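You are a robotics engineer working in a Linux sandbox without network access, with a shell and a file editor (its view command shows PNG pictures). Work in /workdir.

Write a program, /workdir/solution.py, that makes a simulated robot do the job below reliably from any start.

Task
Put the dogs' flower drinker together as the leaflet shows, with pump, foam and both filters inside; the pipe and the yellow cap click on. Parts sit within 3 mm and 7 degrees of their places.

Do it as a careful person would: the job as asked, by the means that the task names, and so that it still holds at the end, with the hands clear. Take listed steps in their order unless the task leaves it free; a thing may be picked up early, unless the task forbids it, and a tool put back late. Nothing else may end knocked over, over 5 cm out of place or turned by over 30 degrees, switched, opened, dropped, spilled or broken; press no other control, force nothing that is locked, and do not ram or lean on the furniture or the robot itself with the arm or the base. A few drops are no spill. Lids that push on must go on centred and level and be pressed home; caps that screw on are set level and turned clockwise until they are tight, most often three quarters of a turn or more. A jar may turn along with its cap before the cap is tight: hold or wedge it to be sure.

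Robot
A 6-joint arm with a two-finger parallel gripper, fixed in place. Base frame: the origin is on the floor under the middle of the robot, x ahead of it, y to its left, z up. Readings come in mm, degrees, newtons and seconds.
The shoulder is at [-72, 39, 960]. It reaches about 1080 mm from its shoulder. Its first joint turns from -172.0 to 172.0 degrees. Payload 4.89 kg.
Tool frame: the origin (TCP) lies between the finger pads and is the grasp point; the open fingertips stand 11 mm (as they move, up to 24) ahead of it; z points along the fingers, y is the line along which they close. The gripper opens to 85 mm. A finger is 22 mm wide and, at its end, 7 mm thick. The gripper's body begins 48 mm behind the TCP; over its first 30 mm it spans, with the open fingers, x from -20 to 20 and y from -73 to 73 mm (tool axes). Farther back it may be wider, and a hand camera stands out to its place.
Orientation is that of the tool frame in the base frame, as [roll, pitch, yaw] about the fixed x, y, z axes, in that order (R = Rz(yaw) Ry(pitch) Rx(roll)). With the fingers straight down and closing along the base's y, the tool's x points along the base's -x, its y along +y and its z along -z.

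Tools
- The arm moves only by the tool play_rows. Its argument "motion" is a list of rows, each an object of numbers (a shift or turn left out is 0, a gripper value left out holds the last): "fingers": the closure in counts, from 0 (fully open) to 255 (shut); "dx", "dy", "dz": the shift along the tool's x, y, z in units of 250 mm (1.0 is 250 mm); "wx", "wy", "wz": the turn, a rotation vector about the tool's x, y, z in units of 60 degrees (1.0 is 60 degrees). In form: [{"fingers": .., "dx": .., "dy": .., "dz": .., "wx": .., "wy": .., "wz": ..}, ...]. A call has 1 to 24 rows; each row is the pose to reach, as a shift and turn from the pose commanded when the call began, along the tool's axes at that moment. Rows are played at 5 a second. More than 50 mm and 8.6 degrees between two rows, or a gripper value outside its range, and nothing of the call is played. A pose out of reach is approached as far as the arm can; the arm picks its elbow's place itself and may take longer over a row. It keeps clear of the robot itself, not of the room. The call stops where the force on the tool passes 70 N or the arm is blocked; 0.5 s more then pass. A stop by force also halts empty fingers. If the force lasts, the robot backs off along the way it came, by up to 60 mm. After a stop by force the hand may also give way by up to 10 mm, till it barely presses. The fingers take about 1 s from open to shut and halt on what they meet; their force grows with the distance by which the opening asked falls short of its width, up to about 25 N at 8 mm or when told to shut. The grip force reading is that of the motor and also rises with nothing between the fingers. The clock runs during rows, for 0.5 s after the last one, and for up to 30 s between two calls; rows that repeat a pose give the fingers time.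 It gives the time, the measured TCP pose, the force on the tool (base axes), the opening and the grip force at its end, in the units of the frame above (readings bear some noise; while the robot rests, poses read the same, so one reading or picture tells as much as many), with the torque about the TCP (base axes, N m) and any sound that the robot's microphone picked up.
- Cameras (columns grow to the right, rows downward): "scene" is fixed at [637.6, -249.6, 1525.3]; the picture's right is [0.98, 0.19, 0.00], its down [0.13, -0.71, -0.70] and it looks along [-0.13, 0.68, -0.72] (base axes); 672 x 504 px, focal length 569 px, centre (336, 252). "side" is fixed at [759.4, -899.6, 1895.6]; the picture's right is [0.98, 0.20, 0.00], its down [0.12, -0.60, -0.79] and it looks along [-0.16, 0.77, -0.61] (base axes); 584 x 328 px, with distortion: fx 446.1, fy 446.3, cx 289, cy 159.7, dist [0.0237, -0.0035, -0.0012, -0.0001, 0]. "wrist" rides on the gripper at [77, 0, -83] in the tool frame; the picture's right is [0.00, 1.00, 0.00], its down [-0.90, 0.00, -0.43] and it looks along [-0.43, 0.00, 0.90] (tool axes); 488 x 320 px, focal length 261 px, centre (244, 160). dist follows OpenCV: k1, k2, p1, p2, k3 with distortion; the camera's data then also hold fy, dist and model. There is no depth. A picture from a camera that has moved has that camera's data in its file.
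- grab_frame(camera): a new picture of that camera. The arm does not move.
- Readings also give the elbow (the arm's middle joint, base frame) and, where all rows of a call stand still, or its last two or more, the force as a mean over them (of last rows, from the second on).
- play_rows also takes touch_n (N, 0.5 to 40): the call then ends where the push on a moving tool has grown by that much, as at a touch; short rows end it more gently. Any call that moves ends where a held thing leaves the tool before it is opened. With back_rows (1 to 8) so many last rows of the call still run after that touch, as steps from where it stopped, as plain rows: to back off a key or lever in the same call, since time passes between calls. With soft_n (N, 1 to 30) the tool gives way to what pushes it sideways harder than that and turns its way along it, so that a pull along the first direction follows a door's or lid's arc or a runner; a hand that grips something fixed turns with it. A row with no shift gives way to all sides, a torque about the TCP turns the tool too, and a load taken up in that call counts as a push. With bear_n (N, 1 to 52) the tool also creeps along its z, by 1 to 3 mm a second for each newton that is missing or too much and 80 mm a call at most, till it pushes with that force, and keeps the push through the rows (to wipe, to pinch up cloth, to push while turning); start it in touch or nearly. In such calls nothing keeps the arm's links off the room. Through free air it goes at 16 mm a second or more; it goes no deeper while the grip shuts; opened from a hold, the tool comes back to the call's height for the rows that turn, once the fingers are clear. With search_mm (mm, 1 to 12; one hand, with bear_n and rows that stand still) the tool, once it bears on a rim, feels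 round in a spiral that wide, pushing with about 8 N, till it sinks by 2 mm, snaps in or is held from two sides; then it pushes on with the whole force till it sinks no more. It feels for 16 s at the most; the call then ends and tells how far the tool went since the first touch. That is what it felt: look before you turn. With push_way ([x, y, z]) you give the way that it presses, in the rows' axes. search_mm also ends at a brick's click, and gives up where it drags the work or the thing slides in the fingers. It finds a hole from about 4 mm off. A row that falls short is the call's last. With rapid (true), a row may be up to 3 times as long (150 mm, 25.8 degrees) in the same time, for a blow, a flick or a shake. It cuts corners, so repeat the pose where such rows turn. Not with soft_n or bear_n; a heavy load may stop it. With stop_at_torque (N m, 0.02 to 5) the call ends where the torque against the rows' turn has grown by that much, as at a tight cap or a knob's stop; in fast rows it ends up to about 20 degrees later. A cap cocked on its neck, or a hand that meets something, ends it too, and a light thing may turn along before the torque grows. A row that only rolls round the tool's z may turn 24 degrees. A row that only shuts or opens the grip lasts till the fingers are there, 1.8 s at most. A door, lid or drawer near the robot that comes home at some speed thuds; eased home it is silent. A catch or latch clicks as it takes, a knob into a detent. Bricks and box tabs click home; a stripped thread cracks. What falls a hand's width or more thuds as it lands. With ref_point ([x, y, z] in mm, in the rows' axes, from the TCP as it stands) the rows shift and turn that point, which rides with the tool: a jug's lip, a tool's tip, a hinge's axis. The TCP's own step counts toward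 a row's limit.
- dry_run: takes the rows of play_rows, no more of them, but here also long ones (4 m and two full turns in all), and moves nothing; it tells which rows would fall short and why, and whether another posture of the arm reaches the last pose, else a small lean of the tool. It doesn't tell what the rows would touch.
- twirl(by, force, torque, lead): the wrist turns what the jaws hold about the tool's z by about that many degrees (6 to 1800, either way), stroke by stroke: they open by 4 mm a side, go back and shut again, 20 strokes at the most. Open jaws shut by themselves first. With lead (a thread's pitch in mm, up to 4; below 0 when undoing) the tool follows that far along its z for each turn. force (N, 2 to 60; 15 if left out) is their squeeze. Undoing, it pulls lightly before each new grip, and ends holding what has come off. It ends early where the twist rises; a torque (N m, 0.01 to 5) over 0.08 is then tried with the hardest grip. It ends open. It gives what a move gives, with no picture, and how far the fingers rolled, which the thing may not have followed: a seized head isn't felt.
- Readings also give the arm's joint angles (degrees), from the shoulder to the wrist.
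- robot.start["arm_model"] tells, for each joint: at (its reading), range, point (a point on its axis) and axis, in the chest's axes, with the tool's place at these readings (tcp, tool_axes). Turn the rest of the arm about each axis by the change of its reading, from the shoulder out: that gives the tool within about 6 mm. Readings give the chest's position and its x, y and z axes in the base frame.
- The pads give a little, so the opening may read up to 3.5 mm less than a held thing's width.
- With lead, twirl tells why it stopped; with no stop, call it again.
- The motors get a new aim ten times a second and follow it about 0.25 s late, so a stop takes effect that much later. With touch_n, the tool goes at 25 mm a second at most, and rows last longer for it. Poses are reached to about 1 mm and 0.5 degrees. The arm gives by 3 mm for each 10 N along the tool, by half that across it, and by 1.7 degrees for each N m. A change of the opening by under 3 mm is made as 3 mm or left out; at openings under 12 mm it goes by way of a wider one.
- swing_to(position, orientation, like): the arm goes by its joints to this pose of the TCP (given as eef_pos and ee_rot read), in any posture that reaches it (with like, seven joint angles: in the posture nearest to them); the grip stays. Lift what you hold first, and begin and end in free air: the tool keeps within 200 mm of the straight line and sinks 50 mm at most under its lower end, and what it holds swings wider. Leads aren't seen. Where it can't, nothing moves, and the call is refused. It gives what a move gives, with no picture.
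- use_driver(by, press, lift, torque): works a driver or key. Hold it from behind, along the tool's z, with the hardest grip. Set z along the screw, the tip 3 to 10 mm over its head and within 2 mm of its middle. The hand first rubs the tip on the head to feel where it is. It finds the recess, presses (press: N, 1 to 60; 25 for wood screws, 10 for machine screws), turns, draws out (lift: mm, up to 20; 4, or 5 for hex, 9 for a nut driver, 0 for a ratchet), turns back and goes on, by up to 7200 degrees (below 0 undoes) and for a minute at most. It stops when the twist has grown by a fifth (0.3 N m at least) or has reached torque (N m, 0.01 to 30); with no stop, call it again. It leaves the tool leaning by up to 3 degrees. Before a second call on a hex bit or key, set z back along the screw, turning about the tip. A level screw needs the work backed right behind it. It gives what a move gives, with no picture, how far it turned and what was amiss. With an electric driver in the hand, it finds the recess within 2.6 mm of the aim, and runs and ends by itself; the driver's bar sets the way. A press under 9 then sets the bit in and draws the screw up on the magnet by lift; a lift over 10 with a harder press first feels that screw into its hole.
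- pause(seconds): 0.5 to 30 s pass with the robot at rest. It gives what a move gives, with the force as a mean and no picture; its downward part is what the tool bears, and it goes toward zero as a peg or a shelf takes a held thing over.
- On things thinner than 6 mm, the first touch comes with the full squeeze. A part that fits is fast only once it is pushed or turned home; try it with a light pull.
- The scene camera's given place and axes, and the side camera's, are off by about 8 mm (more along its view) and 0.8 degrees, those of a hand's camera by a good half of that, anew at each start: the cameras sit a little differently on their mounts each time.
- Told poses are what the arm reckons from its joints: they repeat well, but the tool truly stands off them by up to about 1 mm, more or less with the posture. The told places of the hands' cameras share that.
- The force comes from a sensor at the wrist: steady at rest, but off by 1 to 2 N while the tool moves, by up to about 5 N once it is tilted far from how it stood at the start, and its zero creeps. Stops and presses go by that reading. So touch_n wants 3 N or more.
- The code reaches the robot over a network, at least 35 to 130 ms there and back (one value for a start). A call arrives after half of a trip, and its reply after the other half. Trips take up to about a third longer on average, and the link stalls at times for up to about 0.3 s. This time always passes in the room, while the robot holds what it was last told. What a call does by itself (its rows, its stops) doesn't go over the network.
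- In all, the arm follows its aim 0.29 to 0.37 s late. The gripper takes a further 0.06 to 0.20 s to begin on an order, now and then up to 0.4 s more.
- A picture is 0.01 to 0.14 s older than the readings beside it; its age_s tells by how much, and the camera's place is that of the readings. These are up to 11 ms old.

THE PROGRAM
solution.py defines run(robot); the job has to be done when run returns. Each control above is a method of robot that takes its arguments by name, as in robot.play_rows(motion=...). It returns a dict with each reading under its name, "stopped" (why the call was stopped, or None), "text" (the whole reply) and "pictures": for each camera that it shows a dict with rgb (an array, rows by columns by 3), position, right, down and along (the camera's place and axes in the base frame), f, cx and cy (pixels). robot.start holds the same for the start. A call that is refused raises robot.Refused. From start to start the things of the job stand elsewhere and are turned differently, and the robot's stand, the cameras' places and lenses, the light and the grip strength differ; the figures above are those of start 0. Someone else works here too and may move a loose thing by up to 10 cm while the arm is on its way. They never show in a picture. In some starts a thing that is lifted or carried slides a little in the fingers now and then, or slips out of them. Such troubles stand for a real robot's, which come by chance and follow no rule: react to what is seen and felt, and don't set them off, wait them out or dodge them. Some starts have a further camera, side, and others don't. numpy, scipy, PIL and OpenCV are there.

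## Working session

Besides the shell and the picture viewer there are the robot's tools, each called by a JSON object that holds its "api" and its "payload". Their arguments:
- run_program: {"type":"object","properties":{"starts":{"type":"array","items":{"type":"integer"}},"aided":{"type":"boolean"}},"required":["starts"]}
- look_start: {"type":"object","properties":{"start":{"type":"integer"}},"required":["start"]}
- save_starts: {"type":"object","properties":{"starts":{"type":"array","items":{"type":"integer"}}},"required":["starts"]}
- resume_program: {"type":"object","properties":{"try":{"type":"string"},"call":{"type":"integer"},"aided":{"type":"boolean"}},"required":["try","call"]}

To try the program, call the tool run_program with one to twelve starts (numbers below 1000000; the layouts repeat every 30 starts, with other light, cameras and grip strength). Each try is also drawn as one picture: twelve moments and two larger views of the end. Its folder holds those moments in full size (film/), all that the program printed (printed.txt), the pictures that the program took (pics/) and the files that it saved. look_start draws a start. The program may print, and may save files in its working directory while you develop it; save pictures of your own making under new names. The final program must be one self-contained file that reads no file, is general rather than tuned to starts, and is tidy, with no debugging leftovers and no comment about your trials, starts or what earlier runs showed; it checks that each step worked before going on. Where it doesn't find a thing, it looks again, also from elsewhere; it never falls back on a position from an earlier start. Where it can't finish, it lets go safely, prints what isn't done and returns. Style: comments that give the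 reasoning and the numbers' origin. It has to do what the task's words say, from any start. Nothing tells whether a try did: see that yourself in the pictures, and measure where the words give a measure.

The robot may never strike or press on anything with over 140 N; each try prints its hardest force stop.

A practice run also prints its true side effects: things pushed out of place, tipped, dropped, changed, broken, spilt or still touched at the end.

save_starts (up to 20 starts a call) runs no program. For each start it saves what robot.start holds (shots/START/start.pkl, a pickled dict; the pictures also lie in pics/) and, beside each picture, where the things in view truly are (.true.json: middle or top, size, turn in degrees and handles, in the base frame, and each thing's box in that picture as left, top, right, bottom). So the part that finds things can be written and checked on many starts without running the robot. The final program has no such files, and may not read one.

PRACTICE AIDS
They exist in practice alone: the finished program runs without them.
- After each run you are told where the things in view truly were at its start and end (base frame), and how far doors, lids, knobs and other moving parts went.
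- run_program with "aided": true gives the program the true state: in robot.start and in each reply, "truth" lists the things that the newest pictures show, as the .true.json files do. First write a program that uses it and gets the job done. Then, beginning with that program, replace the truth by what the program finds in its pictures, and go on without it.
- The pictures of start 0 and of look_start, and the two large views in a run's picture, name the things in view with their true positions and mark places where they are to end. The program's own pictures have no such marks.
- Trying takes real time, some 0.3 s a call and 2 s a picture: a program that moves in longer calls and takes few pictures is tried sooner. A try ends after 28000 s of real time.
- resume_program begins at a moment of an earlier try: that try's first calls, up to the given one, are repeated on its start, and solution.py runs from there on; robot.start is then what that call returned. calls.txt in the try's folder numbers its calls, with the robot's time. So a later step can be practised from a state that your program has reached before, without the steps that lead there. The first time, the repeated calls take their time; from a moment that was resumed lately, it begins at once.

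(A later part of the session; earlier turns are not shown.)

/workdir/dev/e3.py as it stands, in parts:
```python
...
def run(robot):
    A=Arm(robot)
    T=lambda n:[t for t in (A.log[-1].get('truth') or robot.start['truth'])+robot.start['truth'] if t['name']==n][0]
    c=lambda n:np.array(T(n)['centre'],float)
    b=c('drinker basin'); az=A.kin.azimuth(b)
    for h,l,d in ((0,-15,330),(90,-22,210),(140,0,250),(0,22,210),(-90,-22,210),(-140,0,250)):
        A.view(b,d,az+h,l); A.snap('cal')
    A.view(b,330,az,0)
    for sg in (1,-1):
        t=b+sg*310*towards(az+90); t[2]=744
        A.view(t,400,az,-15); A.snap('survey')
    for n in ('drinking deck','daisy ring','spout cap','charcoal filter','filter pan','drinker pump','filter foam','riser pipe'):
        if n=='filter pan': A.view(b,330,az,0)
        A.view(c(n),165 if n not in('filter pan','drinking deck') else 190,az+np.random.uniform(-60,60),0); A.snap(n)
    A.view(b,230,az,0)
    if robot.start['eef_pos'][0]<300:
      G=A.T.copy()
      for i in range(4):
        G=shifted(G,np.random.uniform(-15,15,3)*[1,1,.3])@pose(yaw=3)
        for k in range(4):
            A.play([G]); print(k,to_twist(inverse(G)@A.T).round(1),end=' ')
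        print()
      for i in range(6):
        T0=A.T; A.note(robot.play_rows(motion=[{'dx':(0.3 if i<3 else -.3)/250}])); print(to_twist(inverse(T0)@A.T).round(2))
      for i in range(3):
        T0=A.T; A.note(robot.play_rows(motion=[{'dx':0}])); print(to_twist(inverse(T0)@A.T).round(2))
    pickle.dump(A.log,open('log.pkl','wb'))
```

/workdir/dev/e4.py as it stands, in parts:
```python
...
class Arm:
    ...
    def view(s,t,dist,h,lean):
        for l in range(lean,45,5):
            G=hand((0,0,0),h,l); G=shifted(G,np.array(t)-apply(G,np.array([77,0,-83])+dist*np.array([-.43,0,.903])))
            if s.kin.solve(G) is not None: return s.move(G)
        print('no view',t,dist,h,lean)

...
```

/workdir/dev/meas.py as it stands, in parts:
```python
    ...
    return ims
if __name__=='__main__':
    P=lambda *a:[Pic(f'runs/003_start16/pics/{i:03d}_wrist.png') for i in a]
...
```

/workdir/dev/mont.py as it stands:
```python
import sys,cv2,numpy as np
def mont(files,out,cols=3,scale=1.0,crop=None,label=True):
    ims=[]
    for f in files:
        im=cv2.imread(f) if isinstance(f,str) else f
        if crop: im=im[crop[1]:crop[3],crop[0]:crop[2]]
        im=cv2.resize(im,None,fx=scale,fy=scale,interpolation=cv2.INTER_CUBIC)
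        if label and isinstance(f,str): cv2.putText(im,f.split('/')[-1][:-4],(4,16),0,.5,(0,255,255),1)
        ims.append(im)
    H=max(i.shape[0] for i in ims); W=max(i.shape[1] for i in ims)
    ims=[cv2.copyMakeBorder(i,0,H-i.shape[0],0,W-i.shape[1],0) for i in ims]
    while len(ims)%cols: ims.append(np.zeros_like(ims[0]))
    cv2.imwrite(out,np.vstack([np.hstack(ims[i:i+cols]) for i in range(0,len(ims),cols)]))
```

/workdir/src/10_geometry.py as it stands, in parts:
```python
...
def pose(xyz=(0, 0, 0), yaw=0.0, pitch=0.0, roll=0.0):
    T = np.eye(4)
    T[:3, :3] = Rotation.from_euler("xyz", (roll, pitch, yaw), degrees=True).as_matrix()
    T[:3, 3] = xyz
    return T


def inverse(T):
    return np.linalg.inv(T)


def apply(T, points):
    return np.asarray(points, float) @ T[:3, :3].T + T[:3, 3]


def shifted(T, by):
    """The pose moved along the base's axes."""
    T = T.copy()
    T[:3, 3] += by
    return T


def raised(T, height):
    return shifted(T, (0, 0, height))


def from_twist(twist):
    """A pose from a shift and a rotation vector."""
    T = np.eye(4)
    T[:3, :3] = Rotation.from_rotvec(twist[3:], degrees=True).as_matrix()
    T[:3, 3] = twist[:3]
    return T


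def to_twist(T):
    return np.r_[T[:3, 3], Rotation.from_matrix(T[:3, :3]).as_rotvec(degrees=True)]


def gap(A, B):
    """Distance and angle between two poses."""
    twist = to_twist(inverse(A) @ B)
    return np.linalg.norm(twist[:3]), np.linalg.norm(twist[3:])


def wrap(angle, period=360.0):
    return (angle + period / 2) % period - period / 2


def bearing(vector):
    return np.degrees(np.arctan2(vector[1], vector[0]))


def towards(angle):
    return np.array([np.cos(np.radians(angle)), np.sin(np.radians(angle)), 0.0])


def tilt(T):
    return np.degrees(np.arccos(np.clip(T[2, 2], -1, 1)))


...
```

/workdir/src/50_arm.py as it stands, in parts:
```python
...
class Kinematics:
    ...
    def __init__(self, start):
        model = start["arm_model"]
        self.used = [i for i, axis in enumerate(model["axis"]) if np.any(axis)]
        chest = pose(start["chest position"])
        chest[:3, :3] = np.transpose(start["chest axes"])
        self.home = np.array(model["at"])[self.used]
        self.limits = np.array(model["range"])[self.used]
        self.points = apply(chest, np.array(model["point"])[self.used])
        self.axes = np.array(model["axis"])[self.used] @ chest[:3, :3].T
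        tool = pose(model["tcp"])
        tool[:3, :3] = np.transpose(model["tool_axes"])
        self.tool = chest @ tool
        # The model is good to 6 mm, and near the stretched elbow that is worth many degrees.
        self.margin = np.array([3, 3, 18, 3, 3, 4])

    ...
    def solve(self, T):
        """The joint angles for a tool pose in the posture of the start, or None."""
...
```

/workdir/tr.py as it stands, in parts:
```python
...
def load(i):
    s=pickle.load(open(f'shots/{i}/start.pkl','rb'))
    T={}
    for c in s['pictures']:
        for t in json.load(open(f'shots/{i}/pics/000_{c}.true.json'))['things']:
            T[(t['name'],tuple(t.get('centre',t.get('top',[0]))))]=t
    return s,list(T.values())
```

```bash
cd /workdir; cat > src/20_shapes.py <<'E'
# ------------------------------------------------------------------------------------------------
# Shapes. Each thing is a set of edges, which the cameras fit, and of convex solids, which hide
# edges and stand in the hand's way. The sizes are measured on the parts. A thing's origin lies
# in the middle of its underside, and its x runs along the basin's length.
# ------------------------------------------------------------------------------------------------

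CLEAR, FAINT = 1.0, 0.25    # how surely an edge shows: outlines always, creases in some light only


def stroke(a, b, trust=CLEAR, lighter=0, spacing=3.0):
    """Rows of point, tangent, trust and lighter side (+1 left, seen from above; 0 either)."""
    a, b = np.array(a, float), np.array(b, float)
    length = np.linalg.norm(b - a)
    count = max(2, round(length / spacing))
    along = (np.arange(count)[:, None] + 1.0) / (count + 1)
    return np.c_[a + (b - a) * along, np.tile([*(b - a) / length, trust, lighter], (count, 1))]


def arc(radius, z, trust=CLEAR, lighter=0, centre=(0, 0), span=(0, 360), count=24):
    t = np.radians(span[0] + (span[1] - span[0]) * (np.arange(count) + 0.5) / count)
    return np.c_[centre[0] + radius * np.cos(t), centre[1] + radius * np.sin(t), np.full(count, z),
                 -np.sin(t), np.cos(t), np.tile([0, trust, lighter], (count, 1))]


CORNERS = np.array([(1, 1), (-1, 1), (-1, -1), (1, -1)])


def oblong(a, b, z, trust=CLEAR, lighter=0, x=0.0, corner=0.0, spacing=3.0):
    """A level rectangle of half sides a and b, counter-clockwise, so its left is its inside."""
    rows = []
    for i, (start, end) in enumerate(zip(CORNERS, np.roll(CORNERS, -1, 0))):
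        inset = (end - start) / 2 * corner
        rows.append(stroke([*start * (a, b) + inset + (x, 0), z], [*end * (a, b) - inset + (x, 0), z],
                           trust, lighter, spacing))
        if corner:
            centre = start * (a - corner, b - corner) + (x, 0)
            rows.append(arc(corner, z, trust, lighter, centre, (90 * i, 90 * i + 90), 3))
    return np.vstack(rows)


def uprights(a, b, z0, z1, trust=CLEAR):
    return np.vstack([stroke([*c * (a, b), z0], [*c * (a, b), z1], trust) for c in CORNERS])


def block(x0, x1, y0, y1, z0, z1):
    """A solid is a table of planes: outward normal and offset."""
    return np.c_[np.vstack([np.eye(3), -np.eye(3)]), [x1, y1, z1, -x0, -y0, -z0]]


def slab(a, b, z0, z1, corner):
    cuts = [(*c / np.sqrt(2), 0, (a + b - 2 * corner) / np.sqrt(2) + 0.95 * corner) for c in CORNERS]
    return np.vstack([block(-a, a, -b, b, z0, z1), cuts])


def post(radius, z0, z1, x=0.0, y=0.0):
    t = np.arange(16) * np.pi / 8
    sides = np.c_[np.cos(t), np.sin(t), 0 * t, radius * np.cos(np.pi / 16) + x * np.cos(t) + y * np.sin(t)]
    return np.vstack([sides, (0, 0, 1, z1), (0, 0, -1, -z0)])


def walls(a, b, thick, z0, z1, x=0.0):
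    """Four walls round an opening of half sides a and b."""
    return [block(x + a, x + a + thick, -b, b, z0, z1), block(x - a - thick, x - a, -b, b, z0, z1),
            block(x - a, x + a, b, b + thick, z0, z1), block(x - a, x + a, -b - thick, -b, z0, z1)]


def placed_solids(solids, T):
    """The solids of a thing at pose T, in the frame that T is given in."""
    return [np.c_[s[:, :3] @ T[:3, :3].T, s[:, 3] + s[:, :3] @ T[:3, :3].T @ T[:3, 3]] for s in solids]


def hidden(points, eye, solids):
    """Which points a solid hides from the eye; solids shrink by 0.3 mm, so as to show their own edges."""
    result = np.zeros(len(points), bool)
    for solid in solids:
        room, rate = solid[:, 3] - 0.3 - points @ solid[:, :3].T, (eye - points) @ solid[:, :3].T
        t = room / np.where(rate == 0, 1e-9, rate)
        result |= np.where(rate < 0, t, 0).max(1).clip(0) < np.where(rate >= 0, t, 1).min(1).clip(None, 1)
    return result


def clearance(points, solids):
    """The least distance of the points from the solids, at least; below 0 inside one."""
    return min(((points @ s[:, :3].T - s[:, 3]).max(1).min() for s in solids), default=np.inf)


class Shape:
    def __init__(self, name, colour, size, core, symmetry, edges, solids, barrels=()):
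        self.name, self.colour, self.solids = name, colour, solids
        self.size = np.array(size, float)
        self.middle = np.array([0, 0, size[2] / 2])
        self.reach = np.linalg.norm(self.size) / 2
        self.core = core            # a ring of this radius round the middle shows the thing's colour
        self.symmetry = symmetry    # it looks the same after this turn; 0 if it is round
        self.edges = np.vstack(edges)
        self.barrels = barrels      # round walls (radius, z0, z1, x, trust), whose outline follows the eye

    def outline(self, eye):
        """The edges that face an eye, given in the shape's own frame."""
        rows = [self.edges]
        for radius, z0, z1, x, trust in self.barrels:
            way = eye[:2] - (x, 0)
            half = np.degrees(np.arccos(min(1.0, radius / max(np.linalg.norm(way), 1e-6))))
            for angle in (bearing(way) + half, bearing(way) - half):
                foot = radius * towards(angle) + (x, 0, 0)
                rows.append(stroke(foot + (0, 0, z0), foot + (0, 0, z1), trust, spacing=2.0))
        rows = np.vstack(rows)
        return rows[~hidden(rows[:, :3], eye, self.solids)]


def petal_tips():
    tip = arc(6.0, 10.4, centre=(23.2, 0), span=(-75, 75), count=7)
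    turns = [pose(yaw=45 * k) for k in range(8)]
    return [np.c_[apply(T, tip[:, :3]), apply(T, tip[:, 3:6]), tip[:, 6:]] for T in turns]


def deck_slots():
    """Both sides of each of the ten dark slots."""
    return [stroke((x - 19 * way, y - 0.9 * way, 2), (x + 19 * way, y - 0.9 * way, 2), CLEAR, -1, 9)
            for x in (-54, 54) for y in range(-20, 21, 10) for way in (1, -1)]


FLOOR, FRAME_TOP, RIM = 8.0, 17.0, 62.0     # the basin's floor, the white frame on it, its rim
PUMP_X, FOAM_X, FILTER_X = -8.0, -57.7, 50.2    # middles of the pockets
TRAY_FLOOR, TRAY_RIM = 4.0, 12.0

BASIN = Shape("basin", "teal", (180, 130, 62), 35, 360,
              [oblong(90, 65, RIM, corner=16, spacing=7), oblong(82.4, 57.4, RIM, lighter=-1, spacing=7),
               oblong(82.4, 57.4, FLOOR, FAINT, spacing=14), oblong(51.5, 22.3, FRAME_TOP, lighter=1, x=-30.7, spacing=5),
               oblong(24.5, 18.5, FRAME_TOP, lighter=-1, x=PUMP_X, spacing=5),
               oblong(20.5, 18.5, FRAME_TOP, lighter=-1, x=FOAM_X, spacing=5)],
              walls(82.4, 57.4, 7.6, 0, RIM) + [block(-83, 83, -58, 58, 0, FLOOR)])
PUMP = Shape("pump", "black", (48, 36, 30), 9, 360,
             [oblong(24, 18, 30), oblong(24, 18, 0, FAINT), uprights(24, 18, 0, 30, FAINT),
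              arc(3.4, 40, FAINT, centre=(8, 0), count=12)],
             [block(-24, 24, -18, 18, 0, 30), post(4.3, 29, 38, 8)], [(4.3, 30, 38, 8, FAINT)])
FOAM = Shape("foam", "blue", (40, 36, 30), 9, 180,
             [oblong(20, 18, 30), oblong(20, 18, 0, FAINT), uprights(20, 18, 0, 30, FAINT)],
             [block(-20, 20, -18, 18, 0, 30)])
PIPE = Shape("pipe", "green", (21, 21, 80), 2, 0,
             [arc(10.4, 0), arc(10.4, 12, FAINT), arc(7, 72, FAINT, count=16), arc(3, 80, count=8)],
             [post(10.4, 0, 12), post(7, 0, 72), post(4.5, 0, 77)],
             [(10.4, 0, 12, 0, CLEAR), (7, 12, 72, 0, CLEAR), (4.5, 72, 77, 0, CLEAR)])
PAN = Shape("pan", "white", (180, 130, 33), 25, 180,
            [oblong(90, 65, 19, corner=16, spacing=7), arc(16, 33, FAINT), arc(7.4, 33)]
            + [oblong(20.7, 25.7, 19, 0.5, x=x, spacing=5) for x in (-FILTER_X, FILTER_X)],
            [post(16, 18, 33), block(-29.5, 29.5, -65, 65, 5, 19), block(-78, 78, 25.7, 65, 5, 19),
             block(-78, 78, -65, -25.7, 5, 19), block(70.9, 90, -53, 53, 5, 19),
             block(-90, -70.9, -53, 53, 5, 19), slab(89, 64, 4.5, 18, 16), block(-82, 82, -57, 57, 0, 5)],
            [(16, 19, 33, 0, FAINT)])
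FILTER = Shape("filter", "black", (40, 50, 14), 11, 180,
               [oblong(20, 25, 14), oblong(20, 25, 3, FAINT), uprights(20, 25, 3, 14, FAINT)],
               [block(-20, 20, -25, 25, 0, 14)])
DECK = Shape("deck", "steel", (180, 130, 22), 35, 180,
             [oblong(90, 65, 2, corner=16, spacing=7), arc(22, 22, FAINT), arc(7.4, 22)] + deck_slots(),
             [slab(90, 65, 0, 2, 16), post(22, 0, 22)], [(22, 2, 22, 0, FAINT)])
RING = Shape("daisy", "white", (58, 58, 14), 16, 45,
             [arc(12, 14, FAINT), arc(7.3, 14)] + petal_tips(), [post(12, 0, 14), post(29, 0, 10)])
CAP = Shape("cap", "yellow", (23, 23, 16), 4, 0,
            [arc(11.5, 0, 0.5), arc(11.5, 10.5), arc(9, 15.5, 0.5)],
            [post(11.5, 0, 10.5), post(9, 0, 15.5)], [(11.5, 0, 10.5, 0, CLEAR)])
TRAY = Shape("tray", "brown", (280, 310, 12), 120, 180,
             [oblong(140, 155, TRAY_RIM, corner=10, spacing=12)],
             walls(136, 151, 4, 0, TRAY_RIM) + [block(-138, 138, -153, 153, 0, TRAY_FLOOR)])


def tip_ahead(opening):
    """How far the fingertips stand ahead of the TCP: they swing on 57 mm links, 11 to 24.5 mm."""
    return np.sqrt(57.15 ** 2 - (opening / 2 - 5) ** 2) - 32.5


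def finger_solids(opening):
    """What hides things from the hand camera, in the tool frame: two fingers and their links."""
    tip, half = tip_ahead(opening), opening / 2
    return [block(-12.5, 12.5, half - 1, half + 10, tip - 40, tip + 1.5),
            block(-12.5, 12.5, -half - 10, 1 - half, tip - 40, tip + 1.5),
            block(-9, 9, half, half + 20, tip - 40, tip - 8), block(-9, 9, -half - 20, -half, tip - 40, tip - 8),
            block(-21, 21, -80, 80, -120, tip - 37)]


E
cat > src/30_vision.py <<'E'
# ------------------------------------------------------------------------------------------------
# Seeing: colour tells where a thing may be, and its edges tell exactly where it is.
# ------------------------------------------------------------------------------------------------

class Camera:
    """What is learnt about a camera at this start."""

    def __init__(self):
        self.correction = np.eye(4)     # from its told place to its true one
        self.gain = np.ones(3)          # takes out its colour cast


class Picture:
    def __init__(self, data, camera, fingers=()):
        self.camera, self.fingers = camera, list(fingers)
        self.rgb = np.asarray(data["rgb"], np.float32)
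        # The told centre counts from the picture's corner, array indices from a pixel's middle.
        self.f, self.centre = data["f"], np.array([data["cx"], data["cy"]]) - 0.5
        if "dist" in data:
            K = np.array([[self.f, 0, self.centre[0]], [0, data.get("fy", self.f), self.centre[1]], [0, 0, 1]])
            self.rgb = cv2.undistort(self.rgb, K, np.asarray(data["dist"], float))
        self.soft = cv2.GaussianBlur(self.rgb, (0, 0), 1.0)
        self.extent = np.array(self.rgb.shape[1::-1])
        self.told = pose(data["position"])
        self.told[:3, :3] = Rotation.from_matrix(np.c_[data["right"], data["down"], data["along"]]).as_matrix()
        self._edge_distance = None

    @property
    def place(self):
        return self.told @ self.camera.correction

    def project(self, points):
        place = self.place
        q = (points - place[:3, 3]) @ place[:3, :3]
        return q[..., :2] / np.maximum(q[..., 2:], 1.0) * self.f + self.centre

    def inside(self, pixels, border=3):
        return ((pixels >= border) & (pixels < self.extent - 1 - border)).all(-1)

    def index(self, pixels):
        """Row and column of the nearest pixel."""
        whole = np.rint(pixels).clip(0, self.extent - 1).astype(int)
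        return whole[..., 1], whole[..., 0]

    def colours(self, points):
        return self.soft[self.index(self.project(points))] * self.camera.gain

    def pixel_size(self, point):
        return np.linalg.norm(point - self.place[:3, 3]) / self.f

    def edge_distance(self):
        """For each of eight edge directions, every pixel's distance from such an edge."""
        if self._edge_distance is None:
            dx, dy = cv2.Sobel(self.soft, -1, 1, 0), cv2.Sobel(self.soft, -1, 0, 1)
            best = (dx * dx + dy * dy).argmax(2)[..., None]
            dx, dy = (np.take_along_axis(d, best, 2)[..., 0] for d in (dx, dy))
            # Sobel gives eight times the slope; grain stays under 2.5 grey levels a pixel.
            edge = cv2.Canny(dx.astype(np.int16), dy.astype(np.int16), 20, 36, L2gradient=True) > 0
            angle = np.degrees(np.arctan2(dy, dx))
            self._edge_distance = np.array([
                cv2.distanceTransform((~edge | (abs(wrap(angle - 22.5 * k, 180)) > 24)).astype(np.uint8),
                                      cv2.DIST_L2, 3) for k in range(8)])
        return self._edge_distance

    def edges_of(self, shape, T, solids=()):
        """The shape's edge rows that this picture shows, with their pixels and left normals."""
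        eye = self.place[:3, 3]
        rows = shape.outline(apply(inverse(T), eye))
        points = apply(T, rows[:, :3])
        pixels = self.project(points)
        along = self.project(points + 0.1 * rows[:, 3:6] @ T[:3, :3].T) - pixels
        normals = along[:, ::-1] * (1, -1) / (np.linalg.norm(along, axis=1, keepdims=True) + 1e-9)
        shown = self.inside(pixels) & ~hidden(points, eye, self.fingers + list(solids))
        share = rows[shown, 6].sum() / max(rows[:, 6].sum(), 1e-6)
        return rows[shown], pixels[shown], normals[shown], share

    def nearest_edges(self, pixels, normals, lighter, reach):
        """How far along each normal the likeliest edge lies (pixels), and its slope."""
        steps = np.arange(-reach - 2, reach + 2.01, 0.25)
        line = pixels[:, None] + steps[:, None] * normals[:, None]
        profile = 0
        for aside in (-1, 0, 1):
            at = (line + aside * (normals[:, ::-1] * (1, -1))[:, None]).astype(np.float32)
            profile += cv2.remap(self.rgb, at[..., 0], at[..., 1], cv2.INTER_CUBIC, borderMode=cv2.BORDER_REPLICATE)
        rise = gaussian_filter1d(profile / 3, 2.0, axis=1, order=1) * 4
        slope = np.linalg.norm(rise, axis=2)
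        before, here, after = slope[:, :-2], slope[:, 1:-1], slope[:, 2:]
        peak = (here > before) & (here >= after) & (abs(steps[1:-1]) <= reach)
        peak &= rise[:, 1:-1, 0] * lighter[:, None] >= 0     # red parts white from teal best
        merit = peak * np.minimum(here, 30) * np.exp(-(steps[1:-1] / reach) ** 2)
        at = np.arange(len(pixels)), merit.argmax(1)
        a, b, c = before[at], here[at], after[at]
        offset = steps[1:-1][at[1]] + 0.125 * ((a - c) / np.minimum(a - 2 * b + c, -1e-6)).clip(-1, 1)
        return offset, b * (merit[at] > 0)


def has_colour(name, rgb):
    """Loose tests on ratios of red, green and blue, which shade leaves alone."""
    r, g, b = np.moveaxis(np.log(rgb + 6.0), -1, 0)
    grey = (abs(r - b) < 0.2) & (abs(g - (r + b) / 2) < 0.1)
    return {"teal": (g - r > 0.1) & (b - r > 0.1) & (b - g < 0.25),
            "blue": (b - r > 0.2) & (b - g > 0.12),
            "green": (g - r > 0.15) & (g - b > 0.25),
            "yellow": (g - b > 0.45) & (r - g > -0.05),
            "brown": (r - b > 0.2) & (r - g > 0.08) & (g > np.log(45)),
            "black": grey & (g < np.log(140)),
            "white": grey & (g > np.log(70)),
            "steel": grey}[name]


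class Sighting:
    """A fitted pose, the share of its edges in view that were found there, and the share in view."""

    def __init__(self, T, support, share):
        self.T, self.support, self.share = T, support, share


# How far a thing may be from a guess of its pose: shifts (mm) and turns (degrees) about x, y, z.
STANDING = np.array([20, 20, 0.5, 0.1, 0.1, 10])
LOOSE = np.array([20, 20, 10, 10, 10, 10])
MOUNT = np.array([6, 6, 6, 0.6, 0.6, 0.6])    # the task's figures for a camera's mount


def match(picture, shape, T, solids, reach):
    """Pairs edge points of the shape with the picture's edges near them."""
    rows, pixels, normals, share = picture.edges_of(shape, T, solids)
    if len(rows) < 6:
        return None
    offset, slope = picture.nearest_edges(pixels, normals, rows[:, 7], reach)
    return dict(picture=picture, points=rows[:, :3], targets=pixels + offset[:, None] * normals, normals=normals,
                weights=np.sqrt(rows[:, 6]) * ((slope - 2.5) / 12).clip(0, 1), trust=rows[:, 6], share=share,
                found=(abs(offset) < 0.8) & (slope > 4))


def adjust(matches, T, guess, spread, frame, scale, camera=None):
    """Robust Gauss-Newton steps for the pose (and the camera's mount) that puts the points on their edges."""
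    back = inverse(frame)
    for _ in range(4):
        offsets = [to_twist(back @ T @ inverse(guess) @ frame)] + ([to_twist(camera.correction)] if camera else [])
        firmness = 1 / (np.r_[spread, MOUNT] if camera else spread) ** 2
        H, pull = np.diag(firmness), firmness * np.concatenate(offsets)
        for m in matches:
            picture, normals, place = m["picture"], m["normals"], m["picture"].place
            points = apply(T, m["points"])
            q = apply(inverse(place), points)
            miss = ((picture.project(points) - m["targets"]) * normals).sum(1)
            g = np.c_[normals, -(normals * q[:, :2]).sum(1) / q[:, 2]] * picture.f / q[:, 2:]
            h = g @ place[:3, :3].T @ frame[:3, :3]
            J = np.c_[h, np.radians(np.cross(apply(back, points), h))]
            if camera:
                J = np.c_[J, -g, -np.radians(np.cross(q, g))]
            w = m["weights"] / (1 + (miss / scale) ** 2)
            H, pull = H + (J.T * w) @ J, pull + (J.T * w) @ miss
        step = -np.linalg.solve(H, pull)
        T = frame @ from_twist(step[:6]) @ back @ T
        if camera:
            camera.correction = camera.correction @ from_twist(step[6:])
    return T


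def fit(shape, guess, pictures, spread=STANDING, solids=(), reaches=(3, 2, 1.5), frame=None, camera=None, T=None):
    """Draws a shape from a guess onto the pictures' edges; `spread` is meant in the axes of `frame`."""
    frame = pose(apply(guess, shape.middle)) if frame is None else frame
    T = guess if T is None else T
    for reach in (*reaches, None):
        matches = [m for m in (match(p, shape, T, solids, reach or 1.5) for p in pictures) if m]
        if not matches:
            return Sighting(T, 0.0, 0.0)
        if reach:
            T = adjust(matches, T, guess, spread, frame, reach / 3, camera)
    support = sum(m["trust"] @ m["found"] for m in matches) / sum(m["trust"].sum() for m in matches)
    return Sighting(T, support, max(m["share"] for m in matches))


def coloured(picture, shape, middles):
    """For places of the shape's middle: the share of its core that has its colour."""
    ring = shape.core * np.array([towards(a) for a in range(0, 360, 45)])
    points = np.asarray(middles)[..., None, :] + ring
    return (has_colour(shape.colour, picture.colours(points)) & picture.inside(picture.project(points), 0)).mean(-1)


def candidates(picture, shape, rest, radius, solids=(), swing=180, count=6):
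    """Poses worth a fit: the pose `rest`, moved by up to `radius` and turned about the upright."""
    middle = apply(rest, shape.middle)
    step = max(1.3 * picture.pixel_size(middle), shape.reach / 35)
    axis = np.arange(-radius, radius + 1e-6, step)
    shifts = np.stack(np.meshgrid(axis, axis, [0.0]), -1).reshape(-1, 3)
    shifts = shifts[np.linalg.norm(shifts, axis=1) <= radius]
    shifts = shifts[coloured(picture, shape, middle + shifts) >= 0.6]
    period = shape.symmetry if tilt(rest) < 20 else 360
    turn_step = np.degrees(1.4 * step / shape.reach)
    yaws = np.arange(-1, 1, turn_step / min(swing, period / 2)) * min(swing, period / 2) if period else [0]
    distance, found = picture.edge_distance(), []
    # Within a tile the same edges show, and run the same way.
    tile_of = np.rint(shifts[:, :2] / max(60, shape.reach)) @ (1, 1000)
    for tile in np.unique(tile_of):
        near = shifts[tile_of == tile]
        centre = near.mean(0)
        slack = step / picture.pixel_size(middle + centre)
        for yaw in yaws:
            T = pose(middle + centre, yaw) @ pose(-middle) @ rest
            rows, _, normals, share = picture.edges_of(shape, T, solids)
            if share < 0.3:
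                continue
            few = np.unique(np.linspace(0, len(rows) - 1, 90).astype(int))
            way = np.rint(np.degrees(np.arctan2(normals[few, 1], normals[few, 0])) / 22.5).astype(int) % 8
            pixels = picture.project(apply(T, rows[few, :3]) + (near - centre)[:, None])
            merit = np.exp(-0.5 * (distance[(way, *picture.index(pixels))] / slack) ** 2) @ rows[few, 6]
            merit /= rows[few, 6].sum()
            found += [(merit[i], shifted(T, near[i] - centre)) for i in np.argsort(-merit)[:2]]
    chosen = []
    for merit, T in sorted(found, key=lambda pair: -pair[0]):
        if merit < 0.35 or len(chosen) == count:
            break
        if all(mismatch(shape, T, other) > 2.5 * step for other in chosen):
            chosen.append(T)
    return chosen


def likenesses(shape):
    """The turns after which the shape looks the same."""
    return [pose(yaw=a) for a in range(0, 360, shape.symmetry or 360)]


def aligned(shape, T, like):
    """Of all the poses that look like T, the one that is turned least against `like`."""
    R = T[:3, :3].T @ like[:3, :3]
    yaw = np.degrees(np.arctan2(R[1, 0] - R[0, 1], R[0, 0] + R[1, 1]))
    return T @ pose(yaw=yaw - wrap(yaw, shape.symmetry) if shape.symmetry else yaw)


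def mismatch(shape, A, B):
    """About how far the shape's farthest point moves between two poses."""
    B = aligned(shape, B, A)
    return np.linalg.norm(apply(A, shape.middle) - apply(B, shape.middle)) + np.radians(gap(A, B)[1]) * shape.reach


def label_contrast(picture, T):
    """How much lighter the brightest spots are where a pump at T bears its white "5V" than its top."""
    def lightness(x0, x1):
        grid = np.stack(np.meshgrid(np.linspace(x0, x1, 12), np.linspace(-5, 5, 7), [30.0]), -1).reshape(-1, 3)
        return picture.rgb[picture.index(picture.project(apply(T, grid)))].mean(1)
    return (np.percentile(lightness(-19, -3), 85) + 10) / (np.median(lightness(-22, 22)) + 10)


def detect(picture, shape, rest, radius, solids=(), spread=STANDING, swing=180, count=6):
    """All sightings of a shape within `radius` of the pose `rest`, the best first."""
    found = [fit(shape, T, [picture], spread, solids, (4, 2.5, 1.5))
             for T in candidates(picture, shape, rest, radius, solids, swing, count)]
    return sorted(found, key=lambda s: -s.support)


E
cat > dev/t1.py <<'E'
import pickle,sys,time,glob
sys.path.insert(0,'dev')
from mont import mont
exec(''.join(open(f).read() for f in ['src/10_geometry.py','src/20_shapes.py','src/30_vision.py']))
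np.set_printoptions(suppress=True,precision=2,linewidth=200)
def draw(pic,shape,T,solids=(),size=400):
    rows,u,n,sh=pic.edges_of(shape,T,solids)
    if len(u)==0: return np.zeros((size,size,3),np.uint8)
    lo=(u.min(0)-8); hi=(u.max(0)+8); k=size/(hi-lo).max()
    im=cv2.warpAffine(pic.rgb[...,::-1].copy(),np.array([[k,0,-k*lo[0]],[0,k,-k*lo[1]]],float),(size,size),flags=cv2.INTER_CUBIC).clip(0,255).astype(np.uint8)
    for a in (u-lo)*k: cv2.circle(im,tuple((a*16).astype(int)),14,(0,0,255),-1,cv2.LINE_AA,4)
    return im
def mk(l,cam):
    T=l['T'] if 'T' in l else np.block([[l['R'],l['p'][:,None]],[np.array([[0,0,0,1.]])]])
    p=Picture(l['pic'],cam,placed_solids(finger_solids(l['w']),T)); p.tool=T; p.w=l['w']; p.name=l['name']; p.truth=l.get('truth'); return p
def calib(pics,cam,B,v=True):
    ms=[]
    for i,p in enumerate(pics):
        t=time.time(); best=None
        for dz in ((-8,0,8) if i==0 else (0,)):
            f=detect(p,BASIN,raised(B,dz),25,spread=np.array([20,20,10,1,1,10]),swing=180 if i==0 else 5,count=4)
            if f and (best is None or f[0].support>best.support): best=f[0]
        if best is None: print('none',i); continue
        ms.append(match(p,BASIN,best.T,(),1.5))
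        if i==0: B=pose(best.T[:3,3],bearing(best.T[:3,0]))
        B=adjust(ms,B,B,np.array([50,50,20,.01,.01,20]),pose(B[:3,3]),5,cam)
        B=adjust(ms,B,B,np.array([50,50,20,.01,.01,20]),pose(B[:3,3]),.5,cam)
        if v: print('%.2f'%best.support,end=' ')
    s=fit(BASIN,B,pics,np.array([50,50,20,.01,.01,20]),reaches=(1.5,1.5,1.5),camera=cam)
    return s
if __name__=='__main__':
    out={}
    for f in sorted(glob.glob('runs/005_start*/log.pkl')):
        L=pickle.load(open(f,'rb')); cam=Camera(); P=[mk(l,cam) for l in L[1:]]; t=time.time()
        tr=[t for t in L[0]['start']['truth'] if t['name']=='drinker basin'][0]
        s=calib([p for p in P if p.name=='cal'],cam,pose((*tr['centre'][:2],740)))
        print(f[9:-8],'sup %.2f'%s.support,to_twist(cam.correction),s.T[:3,3]-tr['centre']+[0,0,31],'%.2f'%wrap(bearing(s.T[:3,0])-tr['yaw']),'%.1fs'%(time.time()-t))
        out[f]=(cam.correction,s.T)
    pickle.dump(out,open('dev/cals.pkl','wb'))
E
export OMP_NUM_THREADS=1; python3 dev/t1.py
```

```text
0.88 0.96 0.97 0.98 0.98 1.00 start0 sup 0.95 [-0.21  1.42  0.8  -0.11 -0.14 -0.29] [ 0.24 -1.02 -0.28] -0.02 1.1s
0.96 0.98 0.97 0.95 0.99 0.92 start1 sup 0.96 [ 3.36  3.91 -5.22 -0.23  0.14 -0.37] [-0.85  1.53 -0.21] 0.30 0.9s
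0.72 0.65 0.67 0.95 0.94 0.93 start15 sup 0.94 [-5.06 -0.91 -1.51  0.13 -0.01  0.05] [ 0.33 -0.3  -0.74] 0.06 0.9s
0.88 0.88 0.94 0.92 0.95 0.94 start22 sup 0.91 [-3.92  1.64  1.97  0.1   0.42  0.18] [ 0.33 -0.15 -0.78] -0.16 1.1s
0.89 0.92 0.95 0.91 0.98 0.96 start23 sup 0.93 [ 0.48 -1.31  4.25 -0.29 -0.08  0.14] [-0.97 -2.19 -0.55] 0.35 1.0s
0.98 0.74 0.98 0.93 0.99 0.94 start24 sup 0.96 [ 0.01  0.27 -0.    0.01  0.14  0.24] [ 0.25  1.   -0.8 ] 0.21 1.0s
0.84 0.93 0.95 0.98 0.97 0.97 start28 sup 0.92 [ 3.75 -0.23 -1.72 -0.09 -0.01 -0.28] [-0.69 -2.28 -0.96] 0.32 1.0s
0.90 0.90 0.92 0.88 0.87 0.91 start8 sup 0.89 [ 2.51  5.53 -0.74  0.65  0.23  0.14] [ 0.41  0.46 -1.67] -0.00 1.0s
```

```bash
cd /workdir; cat > dev/t2.py <<'E'
from t1 import *
cals=pickle.load(open('dev/cals.pkl','rb'))
NAMES={'drinker pump':PUMP,'filter foam':FOAM,'filter pan':PAN,'charcoal filter':FILTER,'drinking deck':DECK,'daisy ring':RING,'riser pipe':PIPE,'spout cap':CAP,'drinker parts tray':TRAY,'drinker basin':BASIN}
def truepose(t):
    s=NAMES[t['name']]; T=pose(t['centre'],t['yaw'],t['tilt'])@pose((0,0,-t['size'][2]/2))
    if s is not PIPE: T[2,3]=t['foot_top_z'][0]
    return T
def fshape(w):
    tip=tip_ahead(w); E=[]
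    for s in (1,-1):
        E+=[stroke((11,s*w/2,tip),(11,s*(w/2+7),tip),spacing=1),stroke((11,s*w/2,tip),(-11,s*w/2,tip),spacing=2),stroke((-11,s*w/2,tip),(-11,s*w/2,tip-20),spacing=2),stroke((11,s*(w/2+7),tip),(11,s*(w/2+7),tip-8),spacing=2)]
    return Shape('f','black',(22,w,20),1,360,E,[])
if __name__=='__main__':
  ims=[];fi=[]
  for f,(C,B) in cals.items():
    L=pickle.load(open(f,'rb')); cam=Camera(); cam.correction=C; P=[mk(l,cam) for l in L[1:]]
    ring=np.array([apply(B,(x*125,y*100,0)) for x in np.linspace(-1,1,7) for y in np.linspace(-1,1,7) if max(abs(x),abs(y))==1])
    tab=np.median(np.vstack([p.colours(ring)[p.inside(p.project(ring))] for p in P[:1]]),0)
    print(f[9:-8],'table',tab,np.log(tab[[0,1]]/tab[2]))
    r=[]
    for p in P[:6]:
        fg=p.fingers; p.fingers=[]
        s=fit(fshape(p.w),p.tool,[p],np.array([5,5,5,.01,.01,.01]),frame=p.tool); r.append(np.r_[to_twist(inverse(p.tool)@s.T)[:3],s.support])
        if p is P[0]: fi.append(draw(p,fshape(p.w),s.T,size=640)[:170])
        p.fingers=fg
    print('   finger',np.median(r,0),np.std(r,0))
    out='  ';col='  '
    for p in P[8:]:
        t=[t for t in p.truth if t['name']==p.name]; t=min(t,key=lambda t:np.linalg.norm(p.project(np.array(t['centre']))-p.centre)); T=truepose(t); S=NAMES[p.name]
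        s=fit(S,raised(T,B[2,3]-740),[p],STANDING if S is not PIPE else np.array([20,20,3,3,3,10]),reaches=(6,4,2,1.5)); s2=fit(S,s.T,[p],LOOSE)
        out+=' %s %.2f dz%.1f'%(S.name,s.support,apply(s2.T,S.middle)[2]-apply(s.T,S.middle)[2])
        c=np.log(np.median(p.colours(apply(s.T,S.middle)+S.core*np.array([towards(a) for a in range(0,360,20)])),0)+6)
        col+=' %s %.2f %.2f %d|'%(S.name,c[0]-c[2],c[1]-(c[0]+c[2])/2,np.exp(c[1]))
        if S in (DECK,FILTER,CAP,RING) and len(ims)<12: ims.append(draw(p,S,s.T,size=450))
    print(out); print(col)
  mont(ims,'v/a.png',4); mont(fi[:6],'v/b.png',2)
E
export OMP_NUM_THREADS=1; python3 dev/t2.py
```

```text
start0 table [124.21 118.6   99.98] [0.22 0.17]
   finger [-0.06  0.17 -0.66  0.75] [0.33 0.53 0.44 0.05]
   deck 0.88 dz0.7 daisy 0.81 dz1.7 cap 0.96 dz1.4 filter 0.67 dz-1.4 pan 0.99 dz0.2 pump 0.97 dz0.8 foam 0.95 dz0.6 pipe 0.28 dz-0.7
   deck 0.04 0.02 96| daisy 0.09 0.02 103| cap 1.30 0.46 92| filter 0.01 0.01 35| pan 0.07 0.03 144| pump 0.01 0.01 40| foam -0.94 0.00 50| pipe 0.18 0.45 116|
start1 table [193.57 180.9  149.44] [0.26 0.19]
   finger [ 0.3  -0.17 -1.46  0.69] [0.28 0.51 0.64 0.06]
   deck 0.94 dz0.5 daisy 0.82 dz1.9 cap 0.90 dz1.6 filter 0.73 dz-2.4 pan 0.99 dz0.2 pump 0.98 dz0.7 foam 0.98 dz0.5 pipe 0.87 dz2.0
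   deck 0.10 0.02 116| daisy 0.16 0.04 163| cap 1.52 0.53 145| filter 0.13 0.03 52| pan 0.15 0.03 191| pump 0.09 0.02 64| foam -0.88 0.02 72| pipe 0.27 0.54 148|
start15 table [169.99 150.89 125.36] [0.3  0.19]
   finger [ 0.35 -0.1  -0.56  0.66] [0.47 0.53 0.33 0.07]
   deck 0.94 dz0.5 daisy 0.79 dz1.4 cap 0.92 dz1.5 filter 0.54 dz-1.1 pan 0.98 dz0.2 pump 0.95 dz0.5 foam 0.94 dz0.9 pipe 0.95 dz0.9
   deck 0.13 -0.02 95| daisy 0.20 0.00 131| cap 1.28 0.37 103| filter 0.13 0.00 45| pan 0.17 0.00 176| pump 0.11 -0.03 52| foam -0.86 -0.01 72| pipe 0.28 0.44 103|
start22 table [155.18 152.67 134.61] [0.14 0.13]
   finger [-0.02 -0.3  -0.57  0.62] [0.67 0.48 0.5  0.05]
   deck 0.86 dz0.7 daisy 0.78 dz1.6 cap 0.93 dz1.4 filter 0.58 dz-1.7 pan 0.99 dz0.2 pump 0.95 dz0.8 foam 0.98 dz0.4 pipe 0.99 dz0.2
   deck 0.08 0.01 93| daisy 0.10 0.02 142| cap 1.15 0.38 127| filter 0.06 0.02 44| pan 0.11 0.03 152| pump 0.05 0.01 42| foam -0.94 -0.01 58| pipe 0.28 0.57 104|
start23 table [200.88 187.41 164.38] [0.2  0.13]
   finger [ 0.08  0.08 -0.68  0.68] [0.34 0.75 0.48 0.04]
   deck 0.86 dz0.2 daisy 0.84 dz1.5 cap 0.97 dz0.8 filter 0.55 dz-2.6 pan 0.99 dz0.2 pump 0.99 dz0.6 foam 0.98 dz0.6 pipe 0.92 dz0.2
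   deck 0.03 -0.01 151| daisy 0.08 0.01 157| cap 1.24 0.39 126| filter 0.03 -0.01 48| pan 0.08 0.00 174| pump 0.04 -0.01 56| foam -0.99 0.00 50| pipe 0.21 0.52 98|
start24 table [186.43 174.92 159.03] [0.16 0.1 ]
   finger [ 0.16  0.06 -0.89  0.69] [0.59 0.73 0.36 0.06]
   deck 0.82 dz0.1 daisy 0.82 dz1.6 cap 0.97 dz0.9 filter 0.69 dz-1.4 pan 1.00 dz0.2 pump 0.95 dz0.8 foam 0.97 dz0.7 pipe 0.97 dz0.7
   deck 0.05 0.00 113| daisy 0.08 0.01 153| cap 1.18 0.38 139| filter 0.05 0.00 54| pan 0.10 0.02 212| pump 0.01 0.00 70| foam -0.93 -0.01 86| pipe 0.20 0.53 139|
start28 table [144.45 144.29 124.79] [0.15 0.15]
   finger [ 0.06  0.22 -0.8   0.7 ] [0.32 0.72 0.3  0.1 ]
   deck 0.90 dz0.5 daisy 0.86 dz1.6 cap 0.93 dz1.8 filter 0.57 dz-1.9 pan 0.99 dz0.2 pump 0.95 dz0.7 foam 0.99 dz0.9 pipe 0.97 dz1.0
   deck -0.03 0.03 110| daisy 0.02 0.04 136| cap 1.14 0.44 119| filter -0.05 0.03 45| pan 0.02 0.04 174| pump -0.06 0.03 57| foam -1.04 0.02 80| pipe 0.11 0.52 145|
start8 table [170.25 161.89 142.42] [0.18 0.13]
   finger [ 0.47  0.07 -1.03  0.59] [0.83 0.5  0.66 0.05]
   deck 0.86 dz0.9 daisy 0.67 dz2.3 cap 0.86 dz3.4 filter 0.77 dz-1.8 pan 0.99 dz0.4 pump 0.90 dz0.6 foam 0.98 dz0.8 pipe 0.91 dz-0.6
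   deck 0.02 -0.00 137| daisy 0.09 0.02 142| cap 1.24 0.40 103| filter 0.03 -0.01 46| pan 0.08 0.02 145| pump -0.00 -0.00 52| foam -0.95 -0.00 58| pipe 0.15 0.47 111|
```

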